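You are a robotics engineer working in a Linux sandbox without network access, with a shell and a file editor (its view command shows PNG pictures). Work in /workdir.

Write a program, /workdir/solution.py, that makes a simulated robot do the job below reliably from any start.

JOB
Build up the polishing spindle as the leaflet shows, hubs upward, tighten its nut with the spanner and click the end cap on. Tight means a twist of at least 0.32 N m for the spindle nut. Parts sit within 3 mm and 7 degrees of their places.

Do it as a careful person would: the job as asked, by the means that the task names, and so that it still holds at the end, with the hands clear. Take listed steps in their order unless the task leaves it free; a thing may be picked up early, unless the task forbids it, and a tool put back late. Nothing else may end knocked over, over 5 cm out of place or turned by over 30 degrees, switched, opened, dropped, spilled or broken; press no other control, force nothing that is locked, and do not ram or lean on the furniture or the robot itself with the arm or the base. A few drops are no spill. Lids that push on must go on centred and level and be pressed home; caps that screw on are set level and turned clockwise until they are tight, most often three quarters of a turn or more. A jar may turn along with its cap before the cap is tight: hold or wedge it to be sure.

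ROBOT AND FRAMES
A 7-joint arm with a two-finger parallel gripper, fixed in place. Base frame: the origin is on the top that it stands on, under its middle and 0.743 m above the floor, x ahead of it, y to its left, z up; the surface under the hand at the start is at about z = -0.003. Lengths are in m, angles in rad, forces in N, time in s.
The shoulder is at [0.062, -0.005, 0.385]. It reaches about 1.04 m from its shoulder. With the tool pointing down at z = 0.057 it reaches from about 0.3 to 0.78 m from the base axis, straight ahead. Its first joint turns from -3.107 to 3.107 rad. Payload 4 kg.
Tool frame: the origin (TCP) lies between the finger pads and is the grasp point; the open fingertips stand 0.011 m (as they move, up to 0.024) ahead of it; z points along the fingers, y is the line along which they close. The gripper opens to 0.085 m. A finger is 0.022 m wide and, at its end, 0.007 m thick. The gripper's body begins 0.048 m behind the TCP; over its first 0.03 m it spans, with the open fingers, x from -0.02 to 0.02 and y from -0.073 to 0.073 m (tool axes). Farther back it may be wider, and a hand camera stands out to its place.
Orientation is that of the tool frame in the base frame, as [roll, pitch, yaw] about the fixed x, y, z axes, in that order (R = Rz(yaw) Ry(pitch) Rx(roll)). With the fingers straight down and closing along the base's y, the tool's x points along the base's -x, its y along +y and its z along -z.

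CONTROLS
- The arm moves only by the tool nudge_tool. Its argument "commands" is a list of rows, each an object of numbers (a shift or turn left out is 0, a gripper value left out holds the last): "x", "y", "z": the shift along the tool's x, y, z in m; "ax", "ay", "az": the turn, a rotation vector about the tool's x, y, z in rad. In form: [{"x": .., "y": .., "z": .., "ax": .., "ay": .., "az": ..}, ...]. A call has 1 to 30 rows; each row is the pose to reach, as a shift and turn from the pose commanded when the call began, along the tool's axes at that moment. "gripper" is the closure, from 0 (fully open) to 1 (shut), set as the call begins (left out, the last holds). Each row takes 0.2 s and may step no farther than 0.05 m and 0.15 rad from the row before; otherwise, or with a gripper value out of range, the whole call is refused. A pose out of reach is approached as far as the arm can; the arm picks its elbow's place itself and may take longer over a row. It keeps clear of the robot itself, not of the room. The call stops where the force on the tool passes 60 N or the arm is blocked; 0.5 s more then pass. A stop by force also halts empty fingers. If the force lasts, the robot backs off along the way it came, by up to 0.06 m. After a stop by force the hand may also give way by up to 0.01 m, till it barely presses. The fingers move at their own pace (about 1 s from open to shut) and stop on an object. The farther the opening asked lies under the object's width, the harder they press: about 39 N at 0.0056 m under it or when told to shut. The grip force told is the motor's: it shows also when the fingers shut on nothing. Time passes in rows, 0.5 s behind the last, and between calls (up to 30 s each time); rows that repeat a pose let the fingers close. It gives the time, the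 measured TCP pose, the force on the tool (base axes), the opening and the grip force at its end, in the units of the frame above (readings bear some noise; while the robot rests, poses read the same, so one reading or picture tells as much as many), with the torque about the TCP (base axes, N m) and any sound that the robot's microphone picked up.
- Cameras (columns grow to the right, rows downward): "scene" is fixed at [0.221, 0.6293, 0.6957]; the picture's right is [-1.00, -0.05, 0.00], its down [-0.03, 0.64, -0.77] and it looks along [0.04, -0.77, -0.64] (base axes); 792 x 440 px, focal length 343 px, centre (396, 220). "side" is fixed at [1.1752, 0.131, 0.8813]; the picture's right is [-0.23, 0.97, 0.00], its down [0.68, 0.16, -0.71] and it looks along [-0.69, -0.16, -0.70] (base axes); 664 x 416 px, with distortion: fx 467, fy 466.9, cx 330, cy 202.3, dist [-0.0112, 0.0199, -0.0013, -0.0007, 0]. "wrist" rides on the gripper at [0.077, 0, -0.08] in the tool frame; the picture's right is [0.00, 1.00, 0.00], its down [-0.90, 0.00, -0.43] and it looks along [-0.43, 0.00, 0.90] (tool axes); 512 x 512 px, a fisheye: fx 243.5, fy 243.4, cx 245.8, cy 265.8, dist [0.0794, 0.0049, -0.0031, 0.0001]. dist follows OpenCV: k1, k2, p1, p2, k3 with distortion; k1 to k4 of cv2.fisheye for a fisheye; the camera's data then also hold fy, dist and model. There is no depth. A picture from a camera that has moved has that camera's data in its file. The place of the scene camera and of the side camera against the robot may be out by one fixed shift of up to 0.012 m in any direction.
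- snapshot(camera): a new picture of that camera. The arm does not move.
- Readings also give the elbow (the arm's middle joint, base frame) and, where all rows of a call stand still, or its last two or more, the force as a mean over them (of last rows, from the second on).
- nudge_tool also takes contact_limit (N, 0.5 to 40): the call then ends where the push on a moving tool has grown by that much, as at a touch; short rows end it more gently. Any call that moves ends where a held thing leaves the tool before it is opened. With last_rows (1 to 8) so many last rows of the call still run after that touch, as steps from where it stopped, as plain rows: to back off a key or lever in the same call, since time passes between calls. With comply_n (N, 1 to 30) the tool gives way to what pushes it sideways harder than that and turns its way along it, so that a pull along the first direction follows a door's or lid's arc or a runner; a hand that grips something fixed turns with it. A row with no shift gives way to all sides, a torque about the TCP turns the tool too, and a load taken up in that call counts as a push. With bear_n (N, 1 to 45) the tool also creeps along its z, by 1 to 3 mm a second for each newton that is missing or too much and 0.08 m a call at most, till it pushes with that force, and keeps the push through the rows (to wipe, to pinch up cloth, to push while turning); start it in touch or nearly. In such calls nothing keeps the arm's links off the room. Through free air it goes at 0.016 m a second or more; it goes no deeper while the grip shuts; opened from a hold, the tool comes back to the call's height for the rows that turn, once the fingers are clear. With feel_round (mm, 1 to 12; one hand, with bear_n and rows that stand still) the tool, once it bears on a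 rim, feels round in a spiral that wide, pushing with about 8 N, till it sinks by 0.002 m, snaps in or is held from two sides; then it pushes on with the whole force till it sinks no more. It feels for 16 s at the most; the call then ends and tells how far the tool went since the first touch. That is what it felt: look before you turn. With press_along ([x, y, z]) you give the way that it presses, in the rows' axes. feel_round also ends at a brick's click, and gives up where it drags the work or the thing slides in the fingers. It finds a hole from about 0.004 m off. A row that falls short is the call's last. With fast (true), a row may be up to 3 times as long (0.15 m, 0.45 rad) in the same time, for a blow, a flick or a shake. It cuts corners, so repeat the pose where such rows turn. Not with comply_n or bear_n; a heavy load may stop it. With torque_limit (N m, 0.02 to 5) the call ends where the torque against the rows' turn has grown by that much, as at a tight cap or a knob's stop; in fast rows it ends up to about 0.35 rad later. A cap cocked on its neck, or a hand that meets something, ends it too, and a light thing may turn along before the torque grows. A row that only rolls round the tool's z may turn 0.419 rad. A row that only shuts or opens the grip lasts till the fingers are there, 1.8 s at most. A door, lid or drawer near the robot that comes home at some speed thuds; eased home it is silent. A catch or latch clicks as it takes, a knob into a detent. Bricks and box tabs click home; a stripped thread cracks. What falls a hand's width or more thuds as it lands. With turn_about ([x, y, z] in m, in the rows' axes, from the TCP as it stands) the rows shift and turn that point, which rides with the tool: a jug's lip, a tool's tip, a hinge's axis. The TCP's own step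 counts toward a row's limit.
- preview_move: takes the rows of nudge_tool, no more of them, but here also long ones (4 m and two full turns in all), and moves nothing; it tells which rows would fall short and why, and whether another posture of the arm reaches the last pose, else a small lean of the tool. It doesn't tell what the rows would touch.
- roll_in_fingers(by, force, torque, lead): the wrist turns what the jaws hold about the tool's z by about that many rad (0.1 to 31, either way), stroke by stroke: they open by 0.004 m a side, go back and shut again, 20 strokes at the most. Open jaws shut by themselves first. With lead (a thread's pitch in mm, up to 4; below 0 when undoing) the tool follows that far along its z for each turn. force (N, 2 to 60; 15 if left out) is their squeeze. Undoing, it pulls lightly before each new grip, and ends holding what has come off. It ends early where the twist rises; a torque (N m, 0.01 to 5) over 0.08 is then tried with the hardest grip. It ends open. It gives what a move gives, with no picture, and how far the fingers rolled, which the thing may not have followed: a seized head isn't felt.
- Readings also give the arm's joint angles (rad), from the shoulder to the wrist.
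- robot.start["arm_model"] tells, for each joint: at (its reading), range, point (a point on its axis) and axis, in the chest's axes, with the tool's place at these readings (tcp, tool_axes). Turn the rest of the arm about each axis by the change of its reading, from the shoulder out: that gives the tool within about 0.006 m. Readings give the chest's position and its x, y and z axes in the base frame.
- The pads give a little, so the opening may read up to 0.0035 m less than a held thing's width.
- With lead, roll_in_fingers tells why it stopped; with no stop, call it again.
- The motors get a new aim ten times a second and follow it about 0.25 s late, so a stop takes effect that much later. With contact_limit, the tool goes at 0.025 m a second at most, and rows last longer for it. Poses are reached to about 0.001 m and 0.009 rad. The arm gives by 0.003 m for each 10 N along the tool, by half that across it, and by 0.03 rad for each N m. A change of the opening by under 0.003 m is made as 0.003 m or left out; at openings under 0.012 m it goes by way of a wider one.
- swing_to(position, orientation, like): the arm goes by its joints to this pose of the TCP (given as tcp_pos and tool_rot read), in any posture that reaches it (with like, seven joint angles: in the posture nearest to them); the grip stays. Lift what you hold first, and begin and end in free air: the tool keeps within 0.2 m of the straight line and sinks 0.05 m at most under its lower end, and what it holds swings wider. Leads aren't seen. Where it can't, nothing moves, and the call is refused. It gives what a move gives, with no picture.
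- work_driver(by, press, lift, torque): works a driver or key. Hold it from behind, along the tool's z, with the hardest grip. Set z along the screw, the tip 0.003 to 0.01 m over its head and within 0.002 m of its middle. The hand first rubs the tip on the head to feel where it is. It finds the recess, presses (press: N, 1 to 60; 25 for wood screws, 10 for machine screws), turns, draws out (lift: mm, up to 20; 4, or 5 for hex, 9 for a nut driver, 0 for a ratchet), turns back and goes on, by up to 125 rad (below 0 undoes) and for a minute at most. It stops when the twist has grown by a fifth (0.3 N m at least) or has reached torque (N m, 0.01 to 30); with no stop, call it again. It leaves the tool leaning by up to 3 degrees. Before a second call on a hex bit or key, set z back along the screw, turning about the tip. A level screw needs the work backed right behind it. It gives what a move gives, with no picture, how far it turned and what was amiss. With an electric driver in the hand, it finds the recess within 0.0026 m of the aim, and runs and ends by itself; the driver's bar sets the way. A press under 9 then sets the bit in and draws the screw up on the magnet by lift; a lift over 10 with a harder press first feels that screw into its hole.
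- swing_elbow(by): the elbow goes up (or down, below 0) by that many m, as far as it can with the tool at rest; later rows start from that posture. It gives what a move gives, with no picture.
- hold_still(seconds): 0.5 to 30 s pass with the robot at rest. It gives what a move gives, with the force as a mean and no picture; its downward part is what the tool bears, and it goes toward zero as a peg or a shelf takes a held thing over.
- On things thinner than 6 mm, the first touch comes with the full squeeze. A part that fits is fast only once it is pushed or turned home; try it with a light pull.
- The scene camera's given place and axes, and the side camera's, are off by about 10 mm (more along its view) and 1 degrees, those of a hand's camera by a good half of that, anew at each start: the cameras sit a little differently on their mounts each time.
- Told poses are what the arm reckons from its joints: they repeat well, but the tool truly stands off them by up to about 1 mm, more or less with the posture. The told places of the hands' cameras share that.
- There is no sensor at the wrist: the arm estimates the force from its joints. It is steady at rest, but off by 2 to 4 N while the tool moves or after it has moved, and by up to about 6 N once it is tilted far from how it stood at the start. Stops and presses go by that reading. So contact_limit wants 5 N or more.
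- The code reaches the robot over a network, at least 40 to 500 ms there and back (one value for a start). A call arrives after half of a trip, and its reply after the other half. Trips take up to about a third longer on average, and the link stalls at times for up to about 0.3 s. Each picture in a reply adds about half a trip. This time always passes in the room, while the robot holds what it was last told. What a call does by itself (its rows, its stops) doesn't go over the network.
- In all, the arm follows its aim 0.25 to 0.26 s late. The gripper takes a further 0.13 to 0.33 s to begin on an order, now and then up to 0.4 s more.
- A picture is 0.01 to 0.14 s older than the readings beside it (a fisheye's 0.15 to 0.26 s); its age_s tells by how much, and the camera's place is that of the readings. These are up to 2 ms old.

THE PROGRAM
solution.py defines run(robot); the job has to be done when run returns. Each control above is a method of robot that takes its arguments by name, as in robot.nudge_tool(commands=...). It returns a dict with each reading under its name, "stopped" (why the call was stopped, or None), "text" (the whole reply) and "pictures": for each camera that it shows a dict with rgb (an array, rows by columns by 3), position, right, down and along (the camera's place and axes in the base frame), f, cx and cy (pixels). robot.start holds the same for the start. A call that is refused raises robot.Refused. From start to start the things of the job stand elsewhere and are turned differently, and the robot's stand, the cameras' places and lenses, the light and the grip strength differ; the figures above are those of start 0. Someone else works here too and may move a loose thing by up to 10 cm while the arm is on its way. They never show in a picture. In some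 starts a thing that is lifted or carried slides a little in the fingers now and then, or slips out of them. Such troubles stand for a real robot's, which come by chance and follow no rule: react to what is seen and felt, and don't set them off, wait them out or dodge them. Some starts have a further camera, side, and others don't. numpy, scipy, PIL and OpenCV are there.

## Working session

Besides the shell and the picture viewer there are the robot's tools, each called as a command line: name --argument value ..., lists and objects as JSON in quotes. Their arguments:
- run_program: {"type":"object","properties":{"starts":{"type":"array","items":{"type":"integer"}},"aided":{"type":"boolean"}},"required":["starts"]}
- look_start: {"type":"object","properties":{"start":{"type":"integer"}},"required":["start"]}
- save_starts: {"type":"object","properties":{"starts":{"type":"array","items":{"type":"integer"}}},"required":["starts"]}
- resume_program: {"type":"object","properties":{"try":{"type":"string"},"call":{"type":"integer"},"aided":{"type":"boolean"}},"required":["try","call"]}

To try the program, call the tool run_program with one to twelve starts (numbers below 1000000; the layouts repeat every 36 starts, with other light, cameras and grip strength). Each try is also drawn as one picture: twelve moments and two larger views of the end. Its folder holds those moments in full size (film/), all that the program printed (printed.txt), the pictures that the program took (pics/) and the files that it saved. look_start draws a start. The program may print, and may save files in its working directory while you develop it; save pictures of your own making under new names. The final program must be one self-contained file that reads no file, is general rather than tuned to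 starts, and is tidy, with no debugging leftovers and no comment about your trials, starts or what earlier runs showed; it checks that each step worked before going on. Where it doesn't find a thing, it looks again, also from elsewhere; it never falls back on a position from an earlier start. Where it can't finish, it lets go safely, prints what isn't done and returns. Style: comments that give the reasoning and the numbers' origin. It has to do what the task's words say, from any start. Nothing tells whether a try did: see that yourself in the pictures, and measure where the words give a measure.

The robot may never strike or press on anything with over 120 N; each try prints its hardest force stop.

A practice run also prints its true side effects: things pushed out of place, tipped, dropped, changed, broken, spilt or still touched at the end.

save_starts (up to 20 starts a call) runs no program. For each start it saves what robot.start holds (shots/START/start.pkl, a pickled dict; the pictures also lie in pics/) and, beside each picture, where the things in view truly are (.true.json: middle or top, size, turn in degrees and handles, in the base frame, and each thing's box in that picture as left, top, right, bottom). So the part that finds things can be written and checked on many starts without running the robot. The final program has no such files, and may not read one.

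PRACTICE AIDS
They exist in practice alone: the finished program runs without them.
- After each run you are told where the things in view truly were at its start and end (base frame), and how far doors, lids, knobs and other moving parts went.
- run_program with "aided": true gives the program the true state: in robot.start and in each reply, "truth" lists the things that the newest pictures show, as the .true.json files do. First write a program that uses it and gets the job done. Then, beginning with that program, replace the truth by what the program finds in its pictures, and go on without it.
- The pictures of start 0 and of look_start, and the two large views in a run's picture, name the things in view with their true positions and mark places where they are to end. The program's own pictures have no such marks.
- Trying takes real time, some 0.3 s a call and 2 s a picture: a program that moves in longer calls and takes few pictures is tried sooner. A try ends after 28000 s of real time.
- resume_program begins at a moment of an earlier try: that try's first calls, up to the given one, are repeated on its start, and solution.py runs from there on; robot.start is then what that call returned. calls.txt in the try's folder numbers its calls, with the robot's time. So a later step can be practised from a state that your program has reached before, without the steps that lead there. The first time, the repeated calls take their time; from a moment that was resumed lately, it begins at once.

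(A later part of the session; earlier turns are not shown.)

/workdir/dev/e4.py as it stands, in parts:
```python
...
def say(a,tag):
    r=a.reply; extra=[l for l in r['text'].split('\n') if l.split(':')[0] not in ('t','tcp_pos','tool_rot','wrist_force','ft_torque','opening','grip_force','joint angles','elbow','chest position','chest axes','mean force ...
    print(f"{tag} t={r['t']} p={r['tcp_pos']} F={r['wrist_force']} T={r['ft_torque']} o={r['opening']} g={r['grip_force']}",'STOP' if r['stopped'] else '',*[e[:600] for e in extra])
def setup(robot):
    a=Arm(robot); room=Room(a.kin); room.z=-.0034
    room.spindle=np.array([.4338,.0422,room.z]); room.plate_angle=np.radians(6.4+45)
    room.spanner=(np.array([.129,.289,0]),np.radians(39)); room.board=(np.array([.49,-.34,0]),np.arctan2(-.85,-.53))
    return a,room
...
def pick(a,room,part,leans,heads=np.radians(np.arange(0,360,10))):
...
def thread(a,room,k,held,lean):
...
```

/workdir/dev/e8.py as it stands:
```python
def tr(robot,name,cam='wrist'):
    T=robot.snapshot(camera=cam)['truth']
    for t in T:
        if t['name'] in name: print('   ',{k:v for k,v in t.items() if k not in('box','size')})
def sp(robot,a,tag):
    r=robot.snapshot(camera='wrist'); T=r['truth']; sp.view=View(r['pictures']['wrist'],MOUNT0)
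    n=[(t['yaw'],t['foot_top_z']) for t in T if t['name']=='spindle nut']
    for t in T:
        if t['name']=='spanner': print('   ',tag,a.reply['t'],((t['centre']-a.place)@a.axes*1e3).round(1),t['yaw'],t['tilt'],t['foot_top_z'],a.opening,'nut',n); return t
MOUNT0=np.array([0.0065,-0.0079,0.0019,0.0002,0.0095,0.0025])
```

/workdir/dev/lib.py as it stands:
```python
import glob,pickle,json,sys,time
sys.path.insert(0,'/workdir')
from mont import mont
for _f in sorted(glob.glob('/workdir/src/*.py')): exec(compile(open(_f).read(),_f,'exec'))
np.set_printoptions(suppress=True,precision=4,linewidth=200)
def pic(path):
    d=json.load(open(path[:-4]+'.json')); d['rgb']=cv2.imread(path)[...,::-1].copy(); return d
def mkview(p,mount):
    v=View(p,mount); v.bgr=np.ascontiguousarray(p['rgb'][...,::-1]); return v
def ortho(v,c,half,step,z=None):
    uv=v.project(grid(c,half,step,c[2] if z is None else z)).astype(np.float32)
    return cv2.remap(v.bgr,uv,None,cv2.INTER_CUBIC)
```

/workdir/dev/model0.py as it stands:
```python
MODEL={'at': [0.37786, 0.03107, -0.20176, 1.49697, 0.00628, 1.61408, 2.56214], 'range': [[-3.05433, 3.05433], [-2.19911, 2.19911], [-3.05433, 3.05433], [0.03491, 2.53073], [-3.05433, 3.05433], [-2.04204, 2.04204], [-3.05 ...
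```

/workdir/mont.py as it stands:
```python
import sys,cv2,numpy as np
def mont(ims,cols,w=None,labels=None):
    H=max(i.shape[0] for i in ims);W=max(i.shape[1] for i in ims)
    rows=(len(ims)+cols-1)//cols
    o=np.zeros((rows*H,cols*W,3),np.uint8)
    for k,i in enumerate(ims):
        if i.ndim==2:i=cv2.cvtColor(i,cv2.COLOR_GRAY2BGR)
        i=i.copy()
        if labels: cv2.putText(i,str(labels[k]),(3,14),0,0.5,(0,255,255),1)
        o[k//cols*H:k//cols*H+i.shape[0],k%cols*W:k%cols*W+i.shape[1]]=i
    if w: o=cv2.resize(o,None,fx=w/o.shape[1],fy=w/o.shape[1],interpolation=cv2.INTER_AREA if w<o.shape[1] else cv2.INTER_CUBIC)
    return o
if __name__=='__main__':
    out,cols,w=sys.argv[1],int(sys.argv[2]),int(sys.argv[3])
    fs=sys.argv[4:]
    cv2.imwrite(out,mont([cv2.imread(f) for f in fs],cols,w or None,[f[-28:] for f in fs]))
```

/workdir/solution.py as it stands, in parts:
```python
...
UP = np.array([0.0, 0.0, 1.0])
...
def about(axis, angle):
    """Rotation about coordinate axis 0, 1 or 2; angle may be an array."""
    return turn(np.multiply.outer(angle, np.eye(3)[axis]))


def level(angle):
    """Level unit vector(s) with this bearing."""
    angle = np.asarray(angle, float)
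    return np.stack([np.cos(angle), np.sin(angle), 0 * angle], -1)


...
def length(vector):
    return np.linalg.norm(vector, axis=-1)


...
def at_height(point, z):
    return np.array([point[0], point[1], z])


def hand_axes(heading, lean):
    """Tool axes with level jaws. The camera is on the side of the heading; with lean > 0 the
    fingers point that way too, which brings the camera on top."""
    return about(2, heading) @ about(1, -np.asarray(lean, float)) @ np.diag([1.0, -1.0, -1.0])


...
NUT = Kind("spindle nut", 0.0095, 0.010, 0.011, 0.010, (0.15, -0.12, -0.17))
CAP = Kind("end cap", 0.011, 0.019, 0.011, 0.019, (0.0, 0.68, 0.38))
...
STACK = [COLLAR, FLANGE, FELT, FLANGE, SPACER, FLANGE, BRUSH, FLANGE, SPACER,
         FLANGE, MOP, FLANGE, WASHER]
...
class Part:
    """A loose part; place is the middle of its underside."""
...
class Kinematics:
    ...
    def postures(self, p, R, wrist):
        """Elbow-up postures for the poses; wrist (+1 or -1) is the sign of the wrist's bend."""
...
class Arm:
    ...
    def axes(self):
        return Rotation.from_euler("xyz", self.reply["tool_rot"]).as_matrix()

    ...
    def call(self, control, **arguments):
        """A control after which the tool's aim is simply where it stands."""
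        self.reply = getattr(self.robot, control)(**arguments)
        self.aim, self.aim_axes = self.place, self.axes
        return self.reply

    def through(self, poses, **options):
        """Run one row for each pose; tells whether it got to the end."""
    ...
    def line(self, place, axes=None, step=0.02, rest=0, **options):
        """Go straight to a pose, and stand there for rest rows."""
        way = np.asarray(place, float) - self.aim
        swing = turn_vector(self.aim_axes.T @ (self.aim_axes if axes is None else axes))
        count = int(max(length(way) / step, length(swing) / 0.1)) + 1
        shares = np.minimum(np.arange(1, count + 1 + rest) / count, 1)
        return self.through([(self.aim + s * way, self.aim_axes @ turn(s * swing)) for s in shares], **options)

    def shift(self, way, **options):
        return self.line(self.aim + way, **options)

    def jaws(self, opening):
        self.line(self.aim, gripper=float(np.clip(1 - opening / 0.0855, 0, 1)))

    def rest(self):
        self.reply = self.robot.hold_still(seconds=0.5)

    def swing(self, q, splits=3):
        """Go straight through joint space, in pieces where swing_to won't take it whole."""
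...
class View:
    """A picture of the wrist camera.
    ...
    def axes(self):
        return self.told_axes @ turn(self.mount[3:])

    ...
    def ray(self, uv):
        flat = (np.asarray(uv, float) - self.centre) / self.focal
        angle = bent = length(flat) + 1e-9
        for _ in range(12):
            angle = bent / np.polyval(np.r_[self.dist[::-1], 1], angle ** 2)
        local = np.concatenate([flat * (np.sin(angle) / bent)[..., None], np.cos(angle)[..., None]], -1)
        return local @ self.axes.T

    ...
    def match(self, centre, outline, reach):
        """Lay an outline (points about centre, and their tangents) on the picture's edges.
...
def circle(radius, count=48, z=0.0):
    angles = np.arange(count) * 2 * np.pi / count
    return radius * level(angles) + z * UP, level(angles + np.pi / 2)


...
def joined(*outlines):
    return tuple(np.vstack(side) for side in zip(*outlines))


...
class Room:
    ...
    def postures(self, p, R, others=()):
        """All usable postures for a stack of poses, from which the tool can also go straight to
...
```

```bash
cd /workdir && cat >> dev/e8.py <<'EOF'
PIV=np.array([0,0,.0145])
def ringfit(a,pitch,arm=.11):
    v=sp.view; best=None
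    for ph in pitch+np.radians([0,-2,2,4,6]):
        S=a.axes@about(1,ph); c=a.place+a.axes@PIV+S@[arm,0,-.006]
        pts,tan=joined(circle(.0133),circle(.0106))
        m=v.match(c,(pts@S.T,tan@S.T),.004)
        if best is None or m.share>best[0].share: best=m,c
    m,c=best; p=v.place+v.ray(m.pixel)*length(c-v.place)/m.size; r=(p-a.place)@a.axes
    d=r-PIV; ph=np.arctan2(-d[2],d[0])-np.arcsin(.006/length(d))
    return r,ph,p,m
EOF
cat > dev/e9.py <<'EOF'
def tru(robot):
    r=robot.snapshot(camera='wrist'); T={t['name']:t for t in r['truth']}; sp.view=View(r['pictures']['wrist'],MOUNT0); return T['spanner'],T['spindle nut']
def run(robot):
    a,room=setup(robot); ph=0; t,n=tru(robot)
    for dh,x,y in ((0,0,0),(30,0,0),(0,.0006,0),(0,-.0006,0),(0,0,.0006),(0,0,-.0006),(5,0,0),(-5,0,0),(0,.0012,0),(0,-.0012,0),(0,0,.0012),(0,0,-.0012)):
        r,ph,p,m=ringfit(a,ph)
        h=np.radians(n['yaw']-30+dh); R=hand_axes(h,0.)@about(1,-ph)
        pose=lambda z:(at_height(room.spindle,z)+x*level(h)+y*level(h+np.pi/2)-R@r,R)
        a.line(*pose(.248),step=.01,rest=2); a.line(*pose(.2445),step=.002,rest=2); t,n=tru(robot); _,_,p,m=ringfit(a,ph)
        print(dh,x,y,'pitch',np.degrees(ph).round(1),'free',t['foot_top_z'],t['tilt'],((p-room.spindle)@about(2,h)*1e3).round(1),round(m.share,2),end=' | ')
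        for z in (.241,.238,.235):
            a.line(*pose(z),step=.001,rest=1); t,n=tru(robot); _,_,p,m=ringfit(a,ph); print(t['foot_top_z'][1],p[2].round(4),end='; ')
            if t['foot_top_z'][1]>z+.0014: break
        print(n['yaw'])
        a.line(*pose(.248),step=.003,rest=2); t,n=tru(robot)
EOF
cat src/*.py dev/model0.py dev/e4.py dev/e8.py dev/e9.py > solution.py
```

```text
(no output)
```

resume_program --try "runs/018_start0" --call 292 --aided true

```text
start 0: the program ran to its end; ended at 776 s after 101 calls; force stops 0; side effects: spindle spanner is still touched; picture: runs/021_start0/film.png
truly, at the start (base frame, m): shaft collar middle [0.659, -0.07, 0.003], turned 132.0 degrees; flange middle [0.595, -0.012, 0.001], turned 62.0 degrees; felt wheel middle [0.647, 0.081, 0.011], turned -141.0 degrees; flange middle [0.357, 0.146, 0.001], turned 112.0 degrees; spacer middle [0.79, -0.134, 0.006], turned -130.0 degrees; flange middle [0.545, 0.182, 0.001], turned 144.0 degrees; brush wheel middle [0.536, -0.124, 0.011], turned 42.0 degrees; flange middle [0.194, 0.146, 0.001], turned 159.0 degrees; spacer middle [0.32, 0.236, 0.006], turned 6.0 degrees; flange middle [0.389, -0.089, 0.001], turned 172.0 degrees; mop wheel middle [0.228, -0.003, 0.011], turned -122.0 degrees; flange middle [0.523, 0.099, 0.001], turned -124.0 degrees; thrust washer middle [0.318, 0.051, 0.001], turned 163.0 degrees; spindle nut middle [0.345, 0.385, 0.001], turned 162.0 degrees; end cap middle [0.4, 0.197, 0.006], turned 102.0 degrees
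truly, at the end (base frame, m): felt wheel middle [0.434, 0.042, 0.062], turned -112.0 degrees; flange middle [0.434, 0.042, 0.08], turned 145.0 degrees; brush wheel middle [0.434, 0.042, 0.125], turned 42.0 degrees; flange middle [0.434, 0.042, 0.208], turned 119.0 degrees; flange middle [0.434, 0.042, 0.144], turned 163.0 degrees; mop wheel middle [0.434, 0.042, 0.189], turned -97.0 degrees; thrust washer middle [0.434, 0.042, 0.216], turned 159.0 degrees; spindle nut middle [0.434, 0.042, 0.226], turned 126.0 degrees; end cap middle [0.4, 0.197, 0.006], turned 102.0 degrees; spanner middle [0.447, -0.059, 0.244], turned -83.0 degrees; leaflet middle [0.445, -0.403, 0.129], turned 146.0 degrees
0 0 0 pitch -0.2 free [0.232, 0.245] 2 [  0.9   0.6 248.4] 0.75 | 0.242 0.2421; 0.243 0.242; 126.0
30 0 0 pitch 1.4 free [0.232, 0.245] 1 [8.000e-01 1.000e-01 2.477e+02] 0.74 | 0.242 0.2419; 0.243 0.242; 126.0
0 0.0006 0 pitch 3.1 free [0.232, 0.245] 2 [  0.8   1.  248.2] 0.71 | 0.242 0.2416; 0.243 0.2419; 126.0
0 -0.0006 0 pitch 4.7 free [0.233, 0.245] 1 [ -0.    1.1 247.5] 0.67 | 0.242 0.2416; 0.243 0.2421; 126.0
0 0 0.0006 pitch 6.2 free [0.233, 0.245] 1 [  0.6   1.8 247.5] 0.69 | 0.242 0.2415; 0.243 0.2414; 126.0
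0 0 -0.0006 pitch 7.8 free [0.233, 0.245] 1 [  0.3   0.3 248. ] 0.61 | 0.242 0.2411; 0.242 0.2409; 126.0
5 0 0 pitch 8.8 free [0.233, 0.246] 1 [1.000e-01 7.000e-01 2.471e+02] 0.63 | 0.242 0.2413; 0.243 0.2416; 126.0
-5 0 0 pitch 10.7 free [0.233, 0.246] 1 [ -0.5   0.3 247.4] 0.63 | 0.242 0.2412; 0.242 0.2415; 126.0
0 0.0012 0 pitch 12.2 free [0.233, 0.247] 1 [  1.7   0.7 247.5] 0.6 | 0.243 0.2414; 126.0
0 -0.0012 0 pitch 12.4 free [0.233, 0.247] 1 [ -1.3   0.5 247.5] 0.61 | 0.243 0.241; 126.0
0 0 0.0012 pitch 12.4 free [0.233, 0.246] 1 [  0.5   1.4 247.2] 0.61 | 0.243 0.2412; 126.0
0 0 -0.0012 pitch 12.6 free [0.234, 0.246] 1 [ -0.4  -0.7 248. ] 0.61 | 0.243 0.2413; 126.0
```

```bash
cd /workdir && cat >> dev/e8.py <<'EOF'
def tru(robot):
    r=robot.snapshot(camera='wrist'); T={t['name']:t for t in r['truth']}; sp.view=View(r['pictures']['wrist'],MOUNT0); return T['spanner'],T['spindle nut']
EOF
cat > dev/e9.py <<'EOF'
def run(robot):
    a,room=setup(robot); ph=0; t,n=tru(robot)
    for dh,x,y,rad,amp in ((0,-.0004,0,0,0),(0,0,0,.001,0),(0,0,0,.001,6),(30,0,0,.001,6)):
        r,ph,p,m=ringfit(a,ph)
        h=np.radians(n['yaw']-30+dh)
        def pose(z,off=np.zeros(3),dy=0):
            R=hand_axes(h+dy,0.)@about(1,-ph); return at_height(room.spindle,z)+off+x*level(h)+y*level(h+np.pi/2)-R@r,R
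        a.line(*pose(.248),step=.01,rest=2); a.line(*pose(.2445),step=.002,rest=2); t,n=tru(robot); _,_,p,m=ringfit(a,ph)
        print(dh,x,y,'pitch',np.degrees(ph).round(1),'free',t['foot_top_z'],t['tilt'],((p-room.spindle)@about(2,h)*1e3).round(1),round(m.share,2),a.force,a.reply['ft_torque'])
        for z0,z1 in ((.2425,.238),(.238,.2335)):
            a.through([pose(z0+(z1-z0)*s,rad*np.sin(np.pi*s)**.5*level(s*8*np.pi),np.radians(amp)*np.sin(s*2*np.pi)) for s in np.linspace(0,.9999,30)])
            a.rest(); t,n=tru(robot); _,_,p,m=ringfit(a,ph); print('   ',z1,t['foot_top_z'],t['tilt'],((p-room.spindle)@about(2,h)*1e3).round(1),n['yaw'],a.force,a.reply['ft_torque'])
        a.line(*pose(.2335,dy=-.2),step=.004,rest=2); t,n=tru(robot); print('   turned',t['foot_top_z'],t['tilt'],n['yaw'],a.force,a.reply['ft_torque'])
        a.line(*pose(.248,dy=-.19),step=.003,rest=2); t,n=tru(robot); print('   lifted',t['foot_top_z'],t['tilt'],n['yaw'])
EOF
cat src/*.py dev/model0.py dev/e4.py dev/e8.py dev/e9.py > solution.py
```

```text
(no output)
```

resume_program --try "runs/018_start0" --call 292 --aided true

```text
start 0: the program ran to its end; ended at 775 s after 53 calls; force stops 0; side effects: spindle spanner is still touched; picture: runs/022_start0/film.png
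truly, at the start (base frame, m): shaft collar middle [0.659, -0.07, 0.003], turned 132.0 degrees; flange middle [0.595, -0.012, 0.001], turned 62.0 degrees; felt wheel middle [0.647, 0.081, 0.011], turned -141.0 degrees; flange middle [0.357, 0.146, 0.001], turned 112.0 degrees; spacer middle [0.79, -0.134, 0.006], turned -130.0 degrees; flange middle [0.545, 0.182, 0.001], turned 144.0 degrees; brush wheel middle [0.536, -0.124, 0.011], turned 42.0 degrees; flange middle [0.194, 0.146, 0.001], turned 159.0 degrees; spacer middle [0.32, 0.236, 0.006], turned 6.0 degrees; flange middle [0.389, -0.089, 0.001], turned 172.0 degrees; mop wheel middle [0.228, -0.003, 0.011], turned -122.0 degrees; flange middle [0.523, 0.099, 0.001], turned -124.0 degrees; thrust washer middle [0.318, 0.051, 0.001], turned 163.0 degrees; spindle nut middle [0.345, 0.385, 0.001], turned 162.0 degrees; end cap middle [0.4, 0.197, 0.006], turned 102.0 degrees
truly, at the end (base frame, m): felt wheel middle [0.434, 0.042, 0.062], turned -112.0 degrees; flange middle [0.434, 0.042, 0.08], turned 145.0 degrees; brush wheel middle [0.434, 0.042, 0.125], turned 42.0 degrees; flange middle [0.434, 0.042, 0.208], turned 119.0 degrees; flange middle [0.434, 0.042, 0.144], turned 163.0 degrees; mop wheel middle [0.434, 0.042, 0.189], turned -97.0 degrees; thrust washer middle [0.434, 0.042, 0.216], turned 159.0 degrees; spindle nut middle [0.434, 0.042, 0.226], turned 116.0 degrees; end cap middle [0.4, 0.197, 0.006], turned 102.0 degrees; spanner middle [0.462, -0.056, 0.245], turned -74.0 degrees; leaflet middle [0.445, -0.403, 0.129], turned 146.0 degrees
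0 -0.0004 0 pitch -0.2 free [0.231, 0.245] 2 [  0.    0.3 248.5] 0.75 [ 0.77  0.3  -1.59] [-0.05, 0.12, 0.0]
    0.238 [0.223, 0.243] 2 [1.000e-01 0.000e+00 2.455e+02] 126.0 [ 1.12  0.19 -0.2 ] [-0.08, 0.18, -0.01]
    0.2335 [0.214, 0.244] 5 [-2.000e-01  2.000e-01  2.454e+02] 126.0 [ 0.83 -0.38  0.8 ] [0.01, 0.17, 0.03]
   turned [0.213, 0.244] 5 126.0 [ 2.    0.35 -0.33] [-0.05, 0.36, -0.02]
   lifted [0.228, 0.259] 5 126.0
0 0 0 pitch 4.6 free [0.233, 0.245] 1 [-1.000e-01  4.000e-01  2.476e+02] 0.68 [ 1.61 -0.13 -0.85] [-0.17, 0.13, 0.07]
    0.238 [0.225, 0.239] 1 [-4.000e-01 -2.000e-01  2.422e+02] 127.0 [ 3.37  0.08 -1.11] [-0.06, 0.42, -0.27]
    0.2335 [0.218, 0.24] 3 [-6.000e-01 -1.000e-01  2.424e+02] 127.0 [ 3.7  -1.23 -0.1 ] [0.0, 0.33, -0.18]
   turned [0.217, 0.241] 3 117.0 [ 2.64 -1.08 -2.54] [-0.11, 0.19, -0.23]
   lifted [0.231, 0.255] 3 115.0
0 0 0 pitch 7.3 free [0.234, 0.246] 1 [1.000e-01 6.000e-01 2.482e+02] 0.61 [ 1.05  0.23 -2.5 ] [-0.22, 0.29, 0.07]
    0.238 [0.224, 0.242] 2 [-0.00e+00  2.00e-01  2.45e+02] 116.0 [ 1.91 -1.11 -0.63] [-0.01, 0.07, -0.17]
    0.2335 [0.216, 0.244] 4 [  0.    0.9 245.4] 116.0 [ 0.77 -0.79 -1.27] [0.1, 0.1, 0.04]
   turned [0.216, 0.244] 4 116.0 [ 1.91  0.4  -1.08] [0.08, 0.22, 0.1]
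   lifted [0.23, 0.259] 4 116.0
30 0 0 pitch 11.9 free [0.232, 0.249] 2 [  0.4   0.4 251.9] 0.6 [ 1.01 -1.94 -2.02] [0.06, 0.14, 0.07]
    0.238 [0.226, 0.243] 2 [  0.4  -0.  245.6] 116.0 [-0.06 -1.03 -1.91] [-0.08, -0.01, -0.08]
    0.2335 [0.218, 0.243] 4 [-1.000e-01  6.000e-01  2.454e+02] 116.0 [ 2.89 -1.85 -0.6 ] [0.2, 0.44, -0.13]
   turned [0.217, 0.244] 4 116.0 [ 1.36 -0.01 -1.02] [0.18, 0.38, -0.07]
   lifted [0.232, 0.259] 4 116.0
```

```bash
cd /workdir/dev && cat > t5.py <<'EOF'
from lib import *
L4=pickle.load(open('../runs/004_start0/log.pkl','rb')); N={l[0]:l[1]['pictures']['wrist']['rgb'][...,::-1].copy() for l in L4 if 'wrist' in l[1]['pictures']}
cv2.imwrite('../tmp/a.png',mont([N['leaf%d'%i][:330] for i in range(6)],3,1536))
EOF
python t5.py
```

```text
(no output)
```

View /workdir/tmp/a.png

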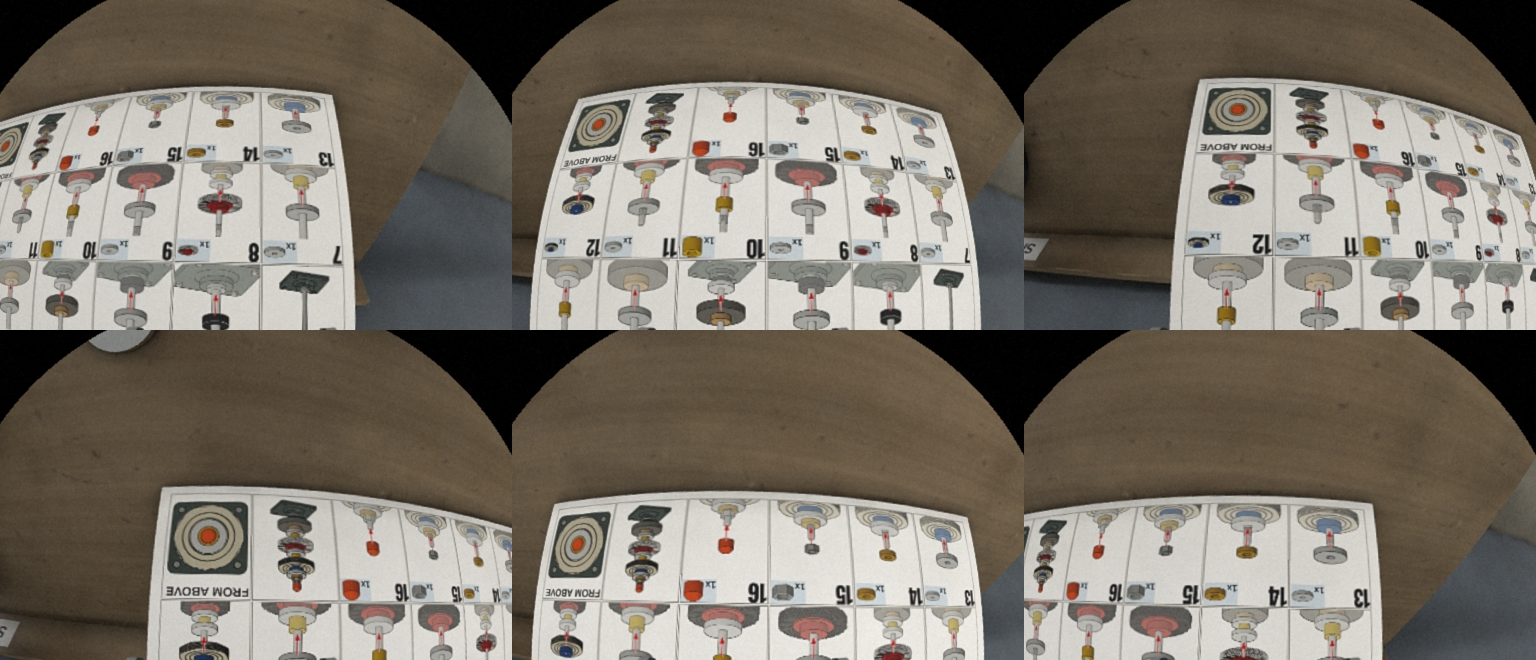

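```bash
cd /workdir && cat > dev/e9.py <<'EOF'
def run(robot):
    a,room=setup(robot); room.stack=STACK+[NUT]; t,n=tru(robot)
    r=np.array([-.094,.0043,.0145]); c=at_height(room.spindle,.227)
    def pose(s,d,y=0,dz=0):
        R=hand_axes(s-np.radians(196),0.); return c+d*level(s)+y*level(s+np.pi/2)+dz*UP-R@r,R
    a.shift(.03*UP); p,R=pose(np.radians(96),-.028,dz=.06); i,ch=room.postures(p[None],R[None]); a.swing(ch[0,0])
    for dh,y in ((0,0),(0,.0015),(0,-.0015),(10,0),(-10,0)):
        s=np.radians(n['yaw']-30+dh)
        a.line(*pose(s,-.028,y),step=.01,rest=2); t,n=tru(robot); print(dh,y,t['foot_top_z'],t['yaw'],n['yaw'])
        a.line(*pose(s,.006,y),step=.002,contact_limit=10); st=a.reply['stopped']; a.rest(); t,n=tru(robot)
        print('   in',bool(st),((a.place+a.axes@r-c)@about(2,s)*1e3).round(1),t['foot_top_z'],t['yaw'],n['yaw'],a.force)
        if (a.place+a.axes@r-c)@level(s)>-.008:
            a.line(*pose(s-.15,-.001),step=.004,rest=2); t,n=tru(robot); print('   turned',t['yaw'],n['yaw'],a.force)
            a.line(*pose(s+.1,-.001),step=.004,rest=2); t,n=tru(robot); print('   back',t['yaw'],n['yaw'],a.force)
            s+=.07; a.line(*pose(s,-.001),step=.004)
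        a.line(*pose(s,-.028),step=.004,rest=2); t,n=tru(robot)
EOF
cat src/*.py dev/model0.py dev/e4.py dev/e8.py dev/e9.py > solution.py
```

```text
(no output)
```

resume_program --try "runs/018_start0" --call 292 --aided true

```text
start 0: the program ran to its end; ended at 737 s after 43 calls; force stops 0; side effects: spindle spanner is still touched; picture: runs/023_start0/film.png
truly, at the start (base frame, m): shaft collar middle [0.659, -0.07, 0.003], turned 132.0 degrees; flange middle [0.595, -0.012, 0.001], turned 62.0 degrees; felt wheel middle [0.647, 0.081, 0.011], turned -141.0 degrees; flange middle [0.357, 0.146, 0.001], turned 112.0 degrees; spacer middle [0.79, -0.134, 0.006], turned -130.0 degrees; flange middle [0.545, 0.182, 0.001], turned 144.0 degrees; brush wheel middle [0.536, -0.124, 0.011], turned 42.0 degrees; flange middle [0.194, 0.146, 0.001], turned 159.0 degrees; spacer middle [0.32, 0.236, 0.006], turned 6.0 degrees; flange middle [0.389, -0.089, 0.001], turned 172.0 degrees; mop wheel middle [0.228, -0.003, 0.011], turned -122.0 degrees; flange middle [0.523, 0.099, 0.001], turned -124.0 degrees; thrust washer middle [0.318, 0.051, 0.001], turned 163.0 degrees; spindle nut middle [0.345, 0.385, 0.001], turned 162.0 degrees; end cap middle [0.4, 0.197, 0.006], turned 102.0 degrees
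truly, at the end (base frame, m): felt wheel middle [0.434, 0.042, 0.062], turned -112.0 degrees; flange middle [0.434, 0.042, 0.08], turned 145.0 degrees; brush wheel middle [0.434, 0.042, 0.125], turned 42.0 degrees; flange middle [0.434, 0.042, 0.208], turned 119.0 degrees; flange middle [0.434, 0.042, 0.144], turned 163.0 degrees; mop wheel middle [0.434, 0.042, 0.189], turned -97.0 degrees; thrust washer middle [0.434, 0.042, 0.216], turned 159.0 degrees; spindle nut middle [0.434, 0.042, 0.226], turned 95.0 degrees; end cap middle [0.4, 0.197, 0.006], turned 102.0 degrees; spanner middle [0.343, -0.049, 0.226], turned 41.0 degrees; leaflet middle [0.445, -0.403, 0.129], turned 146.0 degrees
0 0 [0.221, 0.233] 81.0 126.0
   in True [-16.    0.4  -0.9] [0.22, 0.234] 81.0 109.0 [ 0.04 -1.48 -1.35]
0 0.0015 [0.221, 0.233] 64.0 109.0
   in True [-0.3  0.4  0.5] [0.22, 0.234] 64.0 109.0 [ 2.52 -2.54 -0.79]
   turned 55.0 102.0 [ 1.36 -0.1  -1.57]
   back 69.0 114.0 [ 1.05  0.58 -0.75]
0 -0.0015 [0.219, 0.234] 69.0 114.0
   in True [-15.8   0.7  -0.4] [0.22, 0.233] 69.0 97.0 [-1.05 -2.75 -1.39]
10 0 [0.218, 0.234] 62.0 97.0
   in True [-17.    0.4  -0.6] [0.218, 0.233] 62.0 96.0 [-2.5 -1.2 -1. ]
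-10 0 [0.218, 0.234] 41.0 96.0
   in True [-19.8  -1.6   1.1] [0.219, 0.235] 40.0 95.0 [ 0.35 -0.71 -1.36]
```

```bash
cd /workdir && cat > dev/e9.py <<'EOF'
def run(robot):
    a,room=setup(robot); ph=0; t,n=tru(robot)
    for dh,x,y in ((0,0,0),(30,0,0),(0,.0006,.0007),(0,-.0006,-.0007),(3,0,0),(-3,0,0),(0,0,.0014),(0,0,-.0014)):
        r,ph,p,m=ringfit(a,ph)
        h=np.radians(n['yaw']-30+dh); F=r+about(1,ph)@[.0111,0,.0105]
        def pose(d,z,th,dy=0,side=0):
            R=hand_axes(h+dy,0.)@about(1,-ph-np.radians(th)); return at_height(room.spindle,.2306+z)+(.011+x+d)*level(h+dy)+(y+side)*level(h+np.pi/2)-R@F,R
        a.line(*pose(.002,.004,12),step=.01,rest=1)
        P=[pose(.002,z,12) for z in np.linspace(.003,-.004,6)]+[pose(d,-.004,12) for d in np.linspace(.0015,-.001,5)]
        P+=[pose(-.001,-.004,th,.04*np.sin(i*.7),.0007*np.sin(i*1.6)) for i,th in enumerate(np.linspace(12,0,17))]+[pose(0,-.004,0)]*2
        a.through(P); t,n=tru(robot); _,_,p,m=ringfit(a,ph)
        print(dh,x,y,np.degrees(ph).round(1),t['foot_top_z'],t['tilt'],((p-at_height(room.spindle,.2306))@about(2,h)*1e3).round(1),n['yaw'],a.force)
        a.line(*pose(0,-.006,0,-.15),step=.004,rest=2); t,n=tru(robot); print('   turned',t['foot_top_z'],t['tilt'],n['yaw'],a.force,end=' ')
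        a.line(*pose(0,-.006,0,.08),step=.004); a.line(*pose(0,-.006,0,.04),step=.004)
        a.line(*pose(0,.006,0,.04),step=.003,rest=2); t,n=tru(robot); print('   lifted',t['foot_top_z'],t['tilt'],n['yaw'])
EOF
cat src/*.py dev/model0.py dev/e4.py dev/e8.py dev/e9.py > solution.py
```

```text
(no output)
```

resume_program --try "runs/018_start0" --call 292 --aided true

```text
start 0: the program ran to its end; ended at 806 s after 73 calls; force stops 0; side effects: spindle spanner is still touched; picture: runs/024_start0/film.png
truly, at the start (base frame, m): shaft collar middle [0.659, -0.07, 0.003], turned 132.0 degrees; flange middle [0.595, -0.012, 0.001], turned 62.0 degrees; felt wheel middle [0.647, 0.081, 0.011], turned -141.0 degrees; flange middle [0.357, 0.146, 0.001], turned 112.0 degrees; spacer middle [0.79, -0.134, 0.006], turned -130.0 degrees; flange middle [0.545, 0.182, 0.001], turned 144.0 degrees; brush wheel middle [0.536, -0.124, 0.011], turned 42.0 degrees; flange middle [0.194, 0.146, 0.001], turned 159.0 degrees; spacer middle [0.32, 0.236, 0.006], turned 6.0 degrees; flange middle [0.389, -0.089, 0.001], turned 172.0 degrees; mop wheel middle [0.228, -0.003, 0.011], turned -122.0 degrees; flange middle [0.523, 0.099, 0.001], turned -124.0 degrees; thrust washer middle [0.318, 0.051, 0.001], turned 163.0 degrees; spindle nut middle [0.345, 0.385, 0.001], turned 162.0 degrees; end cap middle [0.4, 0.197, 0.006], turned 102.0 degrees
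truly, at the end (base frame, m): felt wheel middle [0.434, 0.042, 0.062], turned -112.0 degrees; flange middle [0.434, 0.042, 0.08], turned 145.0 degrees; brush wheel middle [0.434, 0.042, 0.125], turned 42.0 degrees; flange middle [0.434, 0.042, 0.208], turned 119.0 degrees; flange middle [0.434, 0.042, 0.144], turned 163.0 degrees; mop wheel middle [0.434, 0.042, 0.189], turned -97.0 degrees; thrust washer middle [0.434, 0.042, 0.216], turned 159.0 degrees; spindle nut middle [0.434, 0.042, 0.226], turned 134.0 degrees; end cap middle [0.4, 0.197, 0.006], turned 102.0 degrees; spanner middle [0.457, -0.057, 0.245], turned -77.0 degrees; leaflet middle [0.445, -0.403, 0.129], turned 146.0 degrees
0 0 0 -0.2 [0.22, 0.243] 3 [-0.4  0.  10.9] 126.0 [ 2.  -1.1 -1. ]
   turned [0.217, 0.244] 4 126.0 [ 0.82 -0.86 -1.36]    lifted [0.228, 0.257] 4 126.0
30 0 0 3.6 [0.222, 0.243] 3 [-0.   0.4 11.4] 126.0 [ 0.7 -0.9  0. ]
   turned [0.219, 0.243] 3 126.0 [ 1.99 -0.4  -0.41]    lifted [0.23, 0.256] 4 126.0
0 0.0006 0.0007 7.2 [0.223, 0.243] 2 [ 0.2  1.1 11.3] 126.0 [ 1.   0.1 -1.9]
   turned [0.22, 0.243] 3 126.0 [ 0.98  0.75 -1.46]    lifted [0.231, 0.256] 3 126.0
0 -0.0006 -0.0007 11.0 [0.227, 0.239] 1 [-0.3 -0.3  8.1] 127.0 [2.6 1.  0.7]
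   turned [0.224, 0.239] 1 120.0 [ 1.21 -0.61  0.24]    lifted [0.235, 0.252] 1 130.0
3 0 0 12.6 [0.225, 0.242] 2 [-0.4  0.2 10.6] 130.0 [1.4 0.  0.8]
   turned [0.221, 0.243] 3 130.0 [ 3.01 -1.53  0.01]    lifted [0.232, 0.255] 3 130.0
-3 0 0 16.1 [0.227, 0.241] 1 [-0.   0.2  7.6] 127.0 [ 3.3 -0.4 -1. ]
   turned [0.226, 0.239] 1 121.0 [ 4.92 -2.74  0.67]    lifted [0.236, 0.251] 1 130.0
0 0 0.0014 17.9 [0.226, 0.243] 1 [-0.5  3.4 11.2] 130.0 [ 3.9  1.  -3. ]
   turned [0.223, 0.243] 2 130.0 [3.16 0.11 0.35]    lifted [0.234, 0.256] 3 130.0
0 0 -0.0014 21.7 [0.227, 0.242] 1 [-0.3 -0.8  7.6] 130.0 [ 1.7 -0.5 -1. ]
   turned [0.227, 0.239] 1 124.0 [ 2.34 -0.5   0.04]    lifted [0.238, 0.251] 1 134.0
```

```bash
cd /workdir && cat > dev/e9.py <<'EOF'
def run(robot):
    a,room=setup(robot); room.stack=STACK+[NUT]; t,n=tru(robot); ph=0
    c=at_height(room.spindle,.2306)
    def pose(s,d,y,z,roll=0,yaw=0):
        # slot frame in tool axes
        S=about(1,ph)@np.diag([1,-1,-1.])@about(2,np.radians(196))
        A=PIV+about(1,ph)@[-.094,.0036,0]+S@[0,-.0097,-.0042]
        R=about(2,s+yaw)@about(0,np.radians(roll))@S.T
        return c+about(2,s+yaw)@[d,-.0095+y,z]-R@A,R
    a.shift(.03*UP); p,R=pose(np.radians(96),-.028,0,.06); i,ch=room.postures(p[None],R[None]); a.swing(ch[0,0]); a.rest(); t,n=tru(robot)
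    for dh,y,z in ((0,0,0),(0,.001,0),(0,-.001,0),(5,0,0),(-5,0,0),(0,0,.0015),(0,0,-.0015),(10,0,0),(-10,0,0)):
        _,ph,_,_=ringfit(a,ph)
        s=np.radians(n['yaw']-30+dh); d=-.002
        a.line(*pose(s,d,y-.002,z+.003,20),step=.005,rest=1)
        P=[pose(s,d,y-.002,z+k,20) for k in np.linspace(.002,-.0035,4)]+[pose(s,d,y+k,z-.0035,20) for k in np.linspace(-.001,.002,5)]
        P+=[pose(s,d,y+.002,z-.0035,k) for k in np.linspace(20,0,14)]+[pose(s,d,y,z-.004,0)]*3
        a.through(P); t,n=tru(robot); print(dh,y,z,np.degrees([ph,ringfit(a,ph)[1]]).round(1),t['foot_top_z'],t['tilt'],t['yaw'],n['yaw'],a.force)
        a.through([pose(s,d+.0015*np.sin(i),y+.0005*np.sin(1.7*i),k) for i,k in enumerate(np.linspace(z-.004,-.008,13))]+[pose(s,d,y,-.008)]*2); t,n=tru(robot)
        print('   deeper',np.degrees(ringfit(a,ph)[1]).round(1),t['foot_top_z'],t['tilt'],a.force,end='')
        a.line(*pose(s,d,y,-.008,0,-.15),step=.004,rest=2); t,n=tru(robot); print('   turned',t['yaw'],n['yaw'],end='')
        a.line(*pose(s,d,y,-.008,0,.06),step=.004); a.line(*pose(s,d,y,-.008,0,.02),step=.004)
        a.line(*pose(s,-.022,y,-.008,0,.02),step=.003);a.line(*pose(s,-.022,y,.004,0,.02),step=.004,rest=2); t,n=tru(robot); print('  out',n['yaw'])
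EOF
cat src/*.py dev/model0.py dev/e4.py dev/e8.py dev/e9.py | sed 's/\[0,-2,2,4,6\]/[0,-2,2,4,-4]/' > solution.py
```

```text
(no output)
```

resume_program --try "runs/018_start0" --call 292 --aided true

```text
start 0: the program ran to its end; ended at 875 s after 113 calls; force stops 0; side effects: spindle spanner is still touched; picture: runs/025_start0/film.png
truly, at the start (base frame, m): shaft collar middle [0.659, -0.07, 0.003], turned 132.0 degrees; flange middle [0.595, -0.012, 0.001], turned 62.0 degrees; felt wheel middle [0.647, 0.081, 0.011], turned -141.0 degrees; flange middle [0.357, 0.146, 0.001], turned 112.0 degrees; spacer middle [0.79, -0.134, 0.006], turned -130.0 degrees; flange middle [0.545, 0.182, 0.001], turned 144.0 degrees; brush wheel middle [0.536, -0.124, 0.011], turned 42.0 degrees; flange middle [0.194, 0.146, 0.001], turned 159.0 degrees; spacer middle [0.32, 0.236, 0.006], turned 6.0 degrees; flange middle [0.389, -0.089, 0.001], turned 172.0 degrees; mop wheel middle [0.228, -0.003, 0.011], turned -122.0 degrees; flange middle [0.523, 0.099, 0.001], turned -124.0 degrees; thrust washer middle [0.318, 0.051, 0.001], turned 163.0 degrees; spindle nut middle [0.345, 0.385, 0.001], turned 162.0 degrees; end cap middle [0.4, 0.197, 0.006], turned 102.0 degrees
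truly, at the end (base frame, m): felt wheel middle [0.434, 0.042, 0.062], turned -112.0 degrees; flange middle [0.434, 0.042, 0.08], turned 145.0 degrees; brush wheel middle [0.434, 0.042, 0.125], turned 42.0 degrees; flange middle [0.434, 0.042, 0.208], turned 119.0 degrees; flange middle [0.434, 0.042, 0.144], turned 163.0 degrees; mop wheel middle [0.434, 0.042, 0.189], turned -97.0 degrees; thrust washer middle [0.434, 0.042, 0.216], turned 159.0 degrees; spindle nut middle [0.434, 0.042, 0.226], turned 140.0 degrees; end cap middle [0.4, 0.197, 0.006], turned 102.0 degrees; spanner middle [0.449, -0.081, 0.235], turned 94.0 degrees; leaflet middle [0.445, -0.403, 0.129], turned 146.0 degrees
0 0 0 [ 0.  -0.2] [0.224, 0.237] 2 81.0 125.0 [ 1.59  0.26 -0.28]
   deeper -0.1 [0.22, 0.232] 2 [ 1.3 -0.1 -0.5]   turned 72.0 118.0  out 129.0
0 0.001 0 [-0.4 -0.4] [0.224, 0.237] 2 83.0 128.0 [ 3.11  0.21 -1.16]
   deeper -0.6 [0.22, 0.232] 2 [ 1.2 -0.4 -2.1]   turned 75.0 121.0  out 130.0
0 -0.001 0 [-0.5 -0.8] [0.223, 0.237] 2 85.0 129.0 [ 1.91 -0.54 -2.08]
   deeper -0.9 [0.219, 0.233] 2 [-0.8 -2.9 -2.5]   turned 76.0 122.0  out 132.0
5 0 0 [-1.1 -2.5] [0.221, 0.239] 2 92.0 135.0 [ 2.   -0.39 -0.36]
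   deeper -2.6 [0.217, 0.234] 1 [-0.4 -2.3 -1.6]   turned 83.0 130.0  out 137.0
-5 0 0 [-2.6 -5.1] [0.217, 0.241] 9 86.0 136.0 [ 2.45 -1.83 -1.57]
   deeper -7.0 [0.209, 0.242] 10 [ 2.8 -1.8  0.5]   turned 78.0 128.0  out 134.0
0 0 0.0015 [-6.7 -8.2] [0.219, 0.241] 9 88.0 133.0 [ 1.47 -0.71 -2.72]
   deeper -11.9 [0.206, 0.241] 10 [ 2.5  0.5 -1.8]   turned 80.0 126.0  out 135.0
0 0 -0.0015 [-11.1 -13.7] [0.211, 0.241] 9 89.0 134.0 [3.76 1.13 0.63]
   deeper -15.8 [0.207, 0.24] 9 [1.6 2.5 2.6]   turned 81.0 126.0  out 137.0
10 0 0 [-15.5 -18.2] [0.215, 0.242] 7 101.0 140.0 [ 2.69 -0.04  2.63]
   deeper -18.8 [0.206, 0.243] 9 [2.3 0.1 4.5]   turned 93.0 137.0  out 148.0
-10 0 0 [-19.6 -22.9] [0.214, 0.241] 6 93.0 146.0 [3.8  0.28 0.7 ]
   deeper -23.9 [0.208, 0.242] 8 [4.4 0.8 3.4]   turned 84.0 135.0  out 140.0
```

```bash
cd /workdir && cp dev/e9.py dev/e10_open.py; cat > dev/e9.py <<'EOF'
def run(robot):
    a,room=setup(robot); room.stack=STACK+[NUT]; room.parts=[Part(CAP,[.4,.197,room.z])]
    for i in range(2):
        a.call('roll_in_fingers',by=12,lead=1.75,torque=.06); say(a,'r3'); tr(robot,['spindle nut'])
    a.jaws(.04); a.shift(.06*UP,rest=2); tr(robot,['spindle nut'])
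    part=room.parts[0]
    held,lean=pick(a,room,part,[0.]); room.parts.remove(part)
    low,R=thread(a,room,CAP,held,lean); tr(robot,['end cap']); a.rest(); a.robot.snapshot(camera='wrist')
    for f in (10,20,30,40):
        a.line(a.aim-.02*UP,step=.002,contact_limit=f); say(a,'press%d'%f); tr(robot,['end cap'])
    a.jaws(.04); a.shift(.04*UP); a.jaws(0); tr(robot,['end cap'])
    for f in (10,40):
        a.line(a.aim-.05*UP,step=.002,contact_limit=f); say(a,'press%d'%f); tr(robot,['end cap'])
    a.shift(.04*UP); a.jaws(.085); tr(robot,['end cap'])
EOF
cat src/*.py dev/model0.py dev/e4.py dev/e8.py dev/e9.py > solution.py
```

```text
(no output)
```

resume_program --try "runs/014_start0" --call 272 --aided true

```text
start 0: the program ran to its end; ended at 718 s after 45 calls; force stops 0; side effects: none; picture: runs/026_start0/film.png
truly, at the start (base frame, m): shaft collar middle [0.659, -0.07, 0.003], turned 132.0 degrees; flange middle [0.595, -0.012, 0.001], turned 62.0 degrees; felt wheel middle [0.647, 0.081, 0.011], turned -141.0 degrees; flange middle [0.357, 0.146, 0.001], turned 112.0 degrees; spacer middle [0.79, -0.134, 0.006], turned -130.0 degrees; flange middle [0.545, 0.182, 0.001], turned 144.0 degrees; brush wheel middle [0.536, -0.124, 0.011], turned 42.0 degrees; flange middle [0.194, 0.146, 0.001], turned 159.0 degrees; spacer middle [0.32, 0.236, 0.006], turned 6.0 degrees; flange middle [0.389, -0.089, 0.001], turned 172.0 degrees; mop wheel middle [0.228, -0.003, 0.011], turned -122.0 degrees; flange middle [0.523, 0.099, 0.001], turned -124.0 degrees; thrust washer middle [0.318, 0.051, 0.001], turned 163.0 degrees; spindle nut middle [0.345, 0.385, 0.001], turned 162.0 degrees; end cap middle [0.4, 0.197, 0.006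], turned 102.0 degrees
truly, at the end (base frame, m): felt wheel middle [0.434, 0.042, 0.062], turned -112.0 degrees; flange middle [0.434, 0.042, 0.08], turned 145.0 degrees; brush wheel middle [0.434, 0.042, 0.125], turned 42.0 degrees; flange middle [0.434, 0.042, 0.208], turned 119.0 degrees; flange middle [0.434, 0.042, 0.144], turned 163.0 degrees; mop wheel middle [0.434, 0.042, 0.189], turned -97.0 degrees; thrust washer middle [0.434, 0.042, 0.216], turned 159.0 degrees; spindle nut middle [0.434, 0.042, 0.226], turned 93.0 degrees; end cap middle [0.434, 0.042, 0.245], turned 105.0 degrees
foot_top_z': [0.221, 0.23]}
end cap 35 head 310.0 gaps 0.023 0.109 [ 0.52  0.92 -0.    2.04 -0.    0.19 -1.39]
 route 2 0.1
 touch t=684.8 p=[0.4002, 0.1973, 0.0194] F=[1.0, 0.2, 0.3] T=[-0.05, 0.19, -0.02] o=0.0372 g=0.1 STOP
  dz 4.116547059323031e-05
 grip t=686.9 p=[0.3997, 0.1971, 0.0217] F=[0.4, 0.0, -0.6] T=[0.06, 0.06, -0.14] o=0.0217 g=33.7 
 lifted t=688.9 p=[0.3998, 0.1967, 0.0821] F=[2.1, -0.6, -1.2] T=[0.06, 0.21, -0.01] o=0.0217 g=33.1 
 place head 320.0 [ 0.11  0.3   0.    1.91 -0.    0.93 -0.81] [ 0.11  0.35  0.    1.97 -0.    0.82 -0.81]
 route 2 0.1
 above t=694.0 p=[0.434, 0.0423, 0.2756] F=[0.6, -0.1, -0.4] T=[-0.19, 0.16, 0.29] o=0.0217 g=32.5 
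 down t=695.7 p=[0.4342, 0.042, 0.2607] F=[0.3, 0.0, 2.2] T=[-0.06, 0.31, 0.04] o=0.0217 g=32.7 STOP
  short [ 0.0005 -0.0003  0.005 ] [ 0.12   0.347  0.019  1.957 -0.014  0.84  -0.789]
    {'name': 'end cap', 'centre': [0.434, 0.042, 0.246], 'yaw': 108.0, 'tilt': 0, 'foot_top_z': [0.236, 0.256]}
press10 t=698.4 p=[0.4342, 0.042, 0.2607] F=[0.2, -0.1, 1.9] T=[-0.02, 0.28, 0.02] o=0.0217 g=32.1 STOP
    {'name': 'end cap', 'centre': [0.434, 0.042, 0.246], 'yaw': 108.0, 'tilt': 0, 'foot_top_z': [0.236, 0.256]}
press20 t=700.4 p=[0.4342, 0.042, 0.2607] F=[0.8, 0.4, 1.3] T=[-0.06, 0.34, -0.05] o=0.0217 g=32.0 STOP
    {'name': 'end cap', 'centre': [0.434, 0.042, 0.246], 'yaw': 107.0, 'tilt': 0, 'foot_top_z': [0.236, 0.255]}
press30 t=703.0 p=[0.4344, 0.0419, 0.2576] F=[1.7, -0.1, 1.0] T=[-0.05, 0.25, 0.05] o=0.0217 g=32.5 STOP heard: snap
    {'name': 'end cap', 'centre': [0.434, 0.042, 0.245], 'yaw': 106.0, 'tilt': 0, 'foot_top_z': [0.235, 0.254]}
press40 t=705.7 p=[0.4346, 0.0416, 0.2523] F=[-6.1, -3.1, 33.5] T=[-0.23, 0.29, 0.18] o=0.0217 g=32.2 
    {'name': 'end cap', 'centre': [0.434, 0.042, 0.245], 'yaw': 105.0, 'tilt': 0, 'foot_top_z': [0.235, 0.254]}
    {'name': 'end cap', 'centre': [0.434, 0.042, 0.245], 'yaw': 105.0, 'tilt': 0, 'foot_top_z': [0.235, 0.254]}
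press10 t=711.8 p=[0.4336, 0.0429, 0.2781] F=[0.3, -0.1, 1.1] T=[0.05, 0.05, -0.18] o=0.0 g=28.6 STOP
    {'name': 'end cap', 'centre': [0.434, 0.042, 0.245], 'yaw': 105.0, 'tilt': 0, 'foot_top_z': [0.235, 0.254]}
press40 t=714.5 p=[0.4338, 0.0429, 0.2781] F=[1.0, -0.4, 1.9] T=[0.01, 0.21, -0.02] o=0.0 g=29.1 STOP
    {'name': 'end cap', 'centre': [0.434, 0.042, 0.245], 'yaw': 105.0, 'tilt': 0, 'foot_top_z': [0.235, 0.254]}
    {'name': 'end cap', 'centre': [0.434, 0.042, 0.245], 'yaw': 105.0, 'tilt': 0, 'foot_top_z': [0.235, 0.254]}
```

```bash
cd /workdir && head -5 runs/026_start0/printed.txt | cut -c1-400; python mont.py tmp/a.png 4 1600 $(ls runs/026_start0/pics/*wrist.png | sed -n '2p;3p;4p;5p;7p;11p;12p;15p')
```

```text
r3 t=658.8 p=[0.4342, 0.0418, 0.2453] F=[2.3, -1.2, -0.5] T=[0.15, 0.29, 0.03] o=0.0291 g=0.0 STOP fingers rolled: 3.822 strokes: 4 stopped: the twist at the wrist rose to the torque asked for
    {'name': 'spindle nut', 'centre': [0.434, 0.042, 0.226], 'yaw': 95.0, 'tilt': 0, 'foot_top_z': [0.221, 0.23]}
r3 t=670.6 p=[0.4343, 0.0418, 0.2453] F=[1.3, -1.2, -0.1] T=[0.24, 0.21, 0.06] o=0.0291 g=0.0 STOP fingers rolled: 0.017 strokes: 2 stopped: the twist at the wrist rose to the torque asked for
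    {'name': 'spindle nut', 'centre': [0.434, 0.042, 0.226], 'yaw': 93.0, 'tilt': 0, 'foot_top_z': [0.221, 0.23]}
    {'name': 'spindle nut', 'centre': [0.434, 0.042, 0.226], 'yaw': 93.0, 'tilt': 0, 'foot_top_z': [0.221, 0.23]}
```

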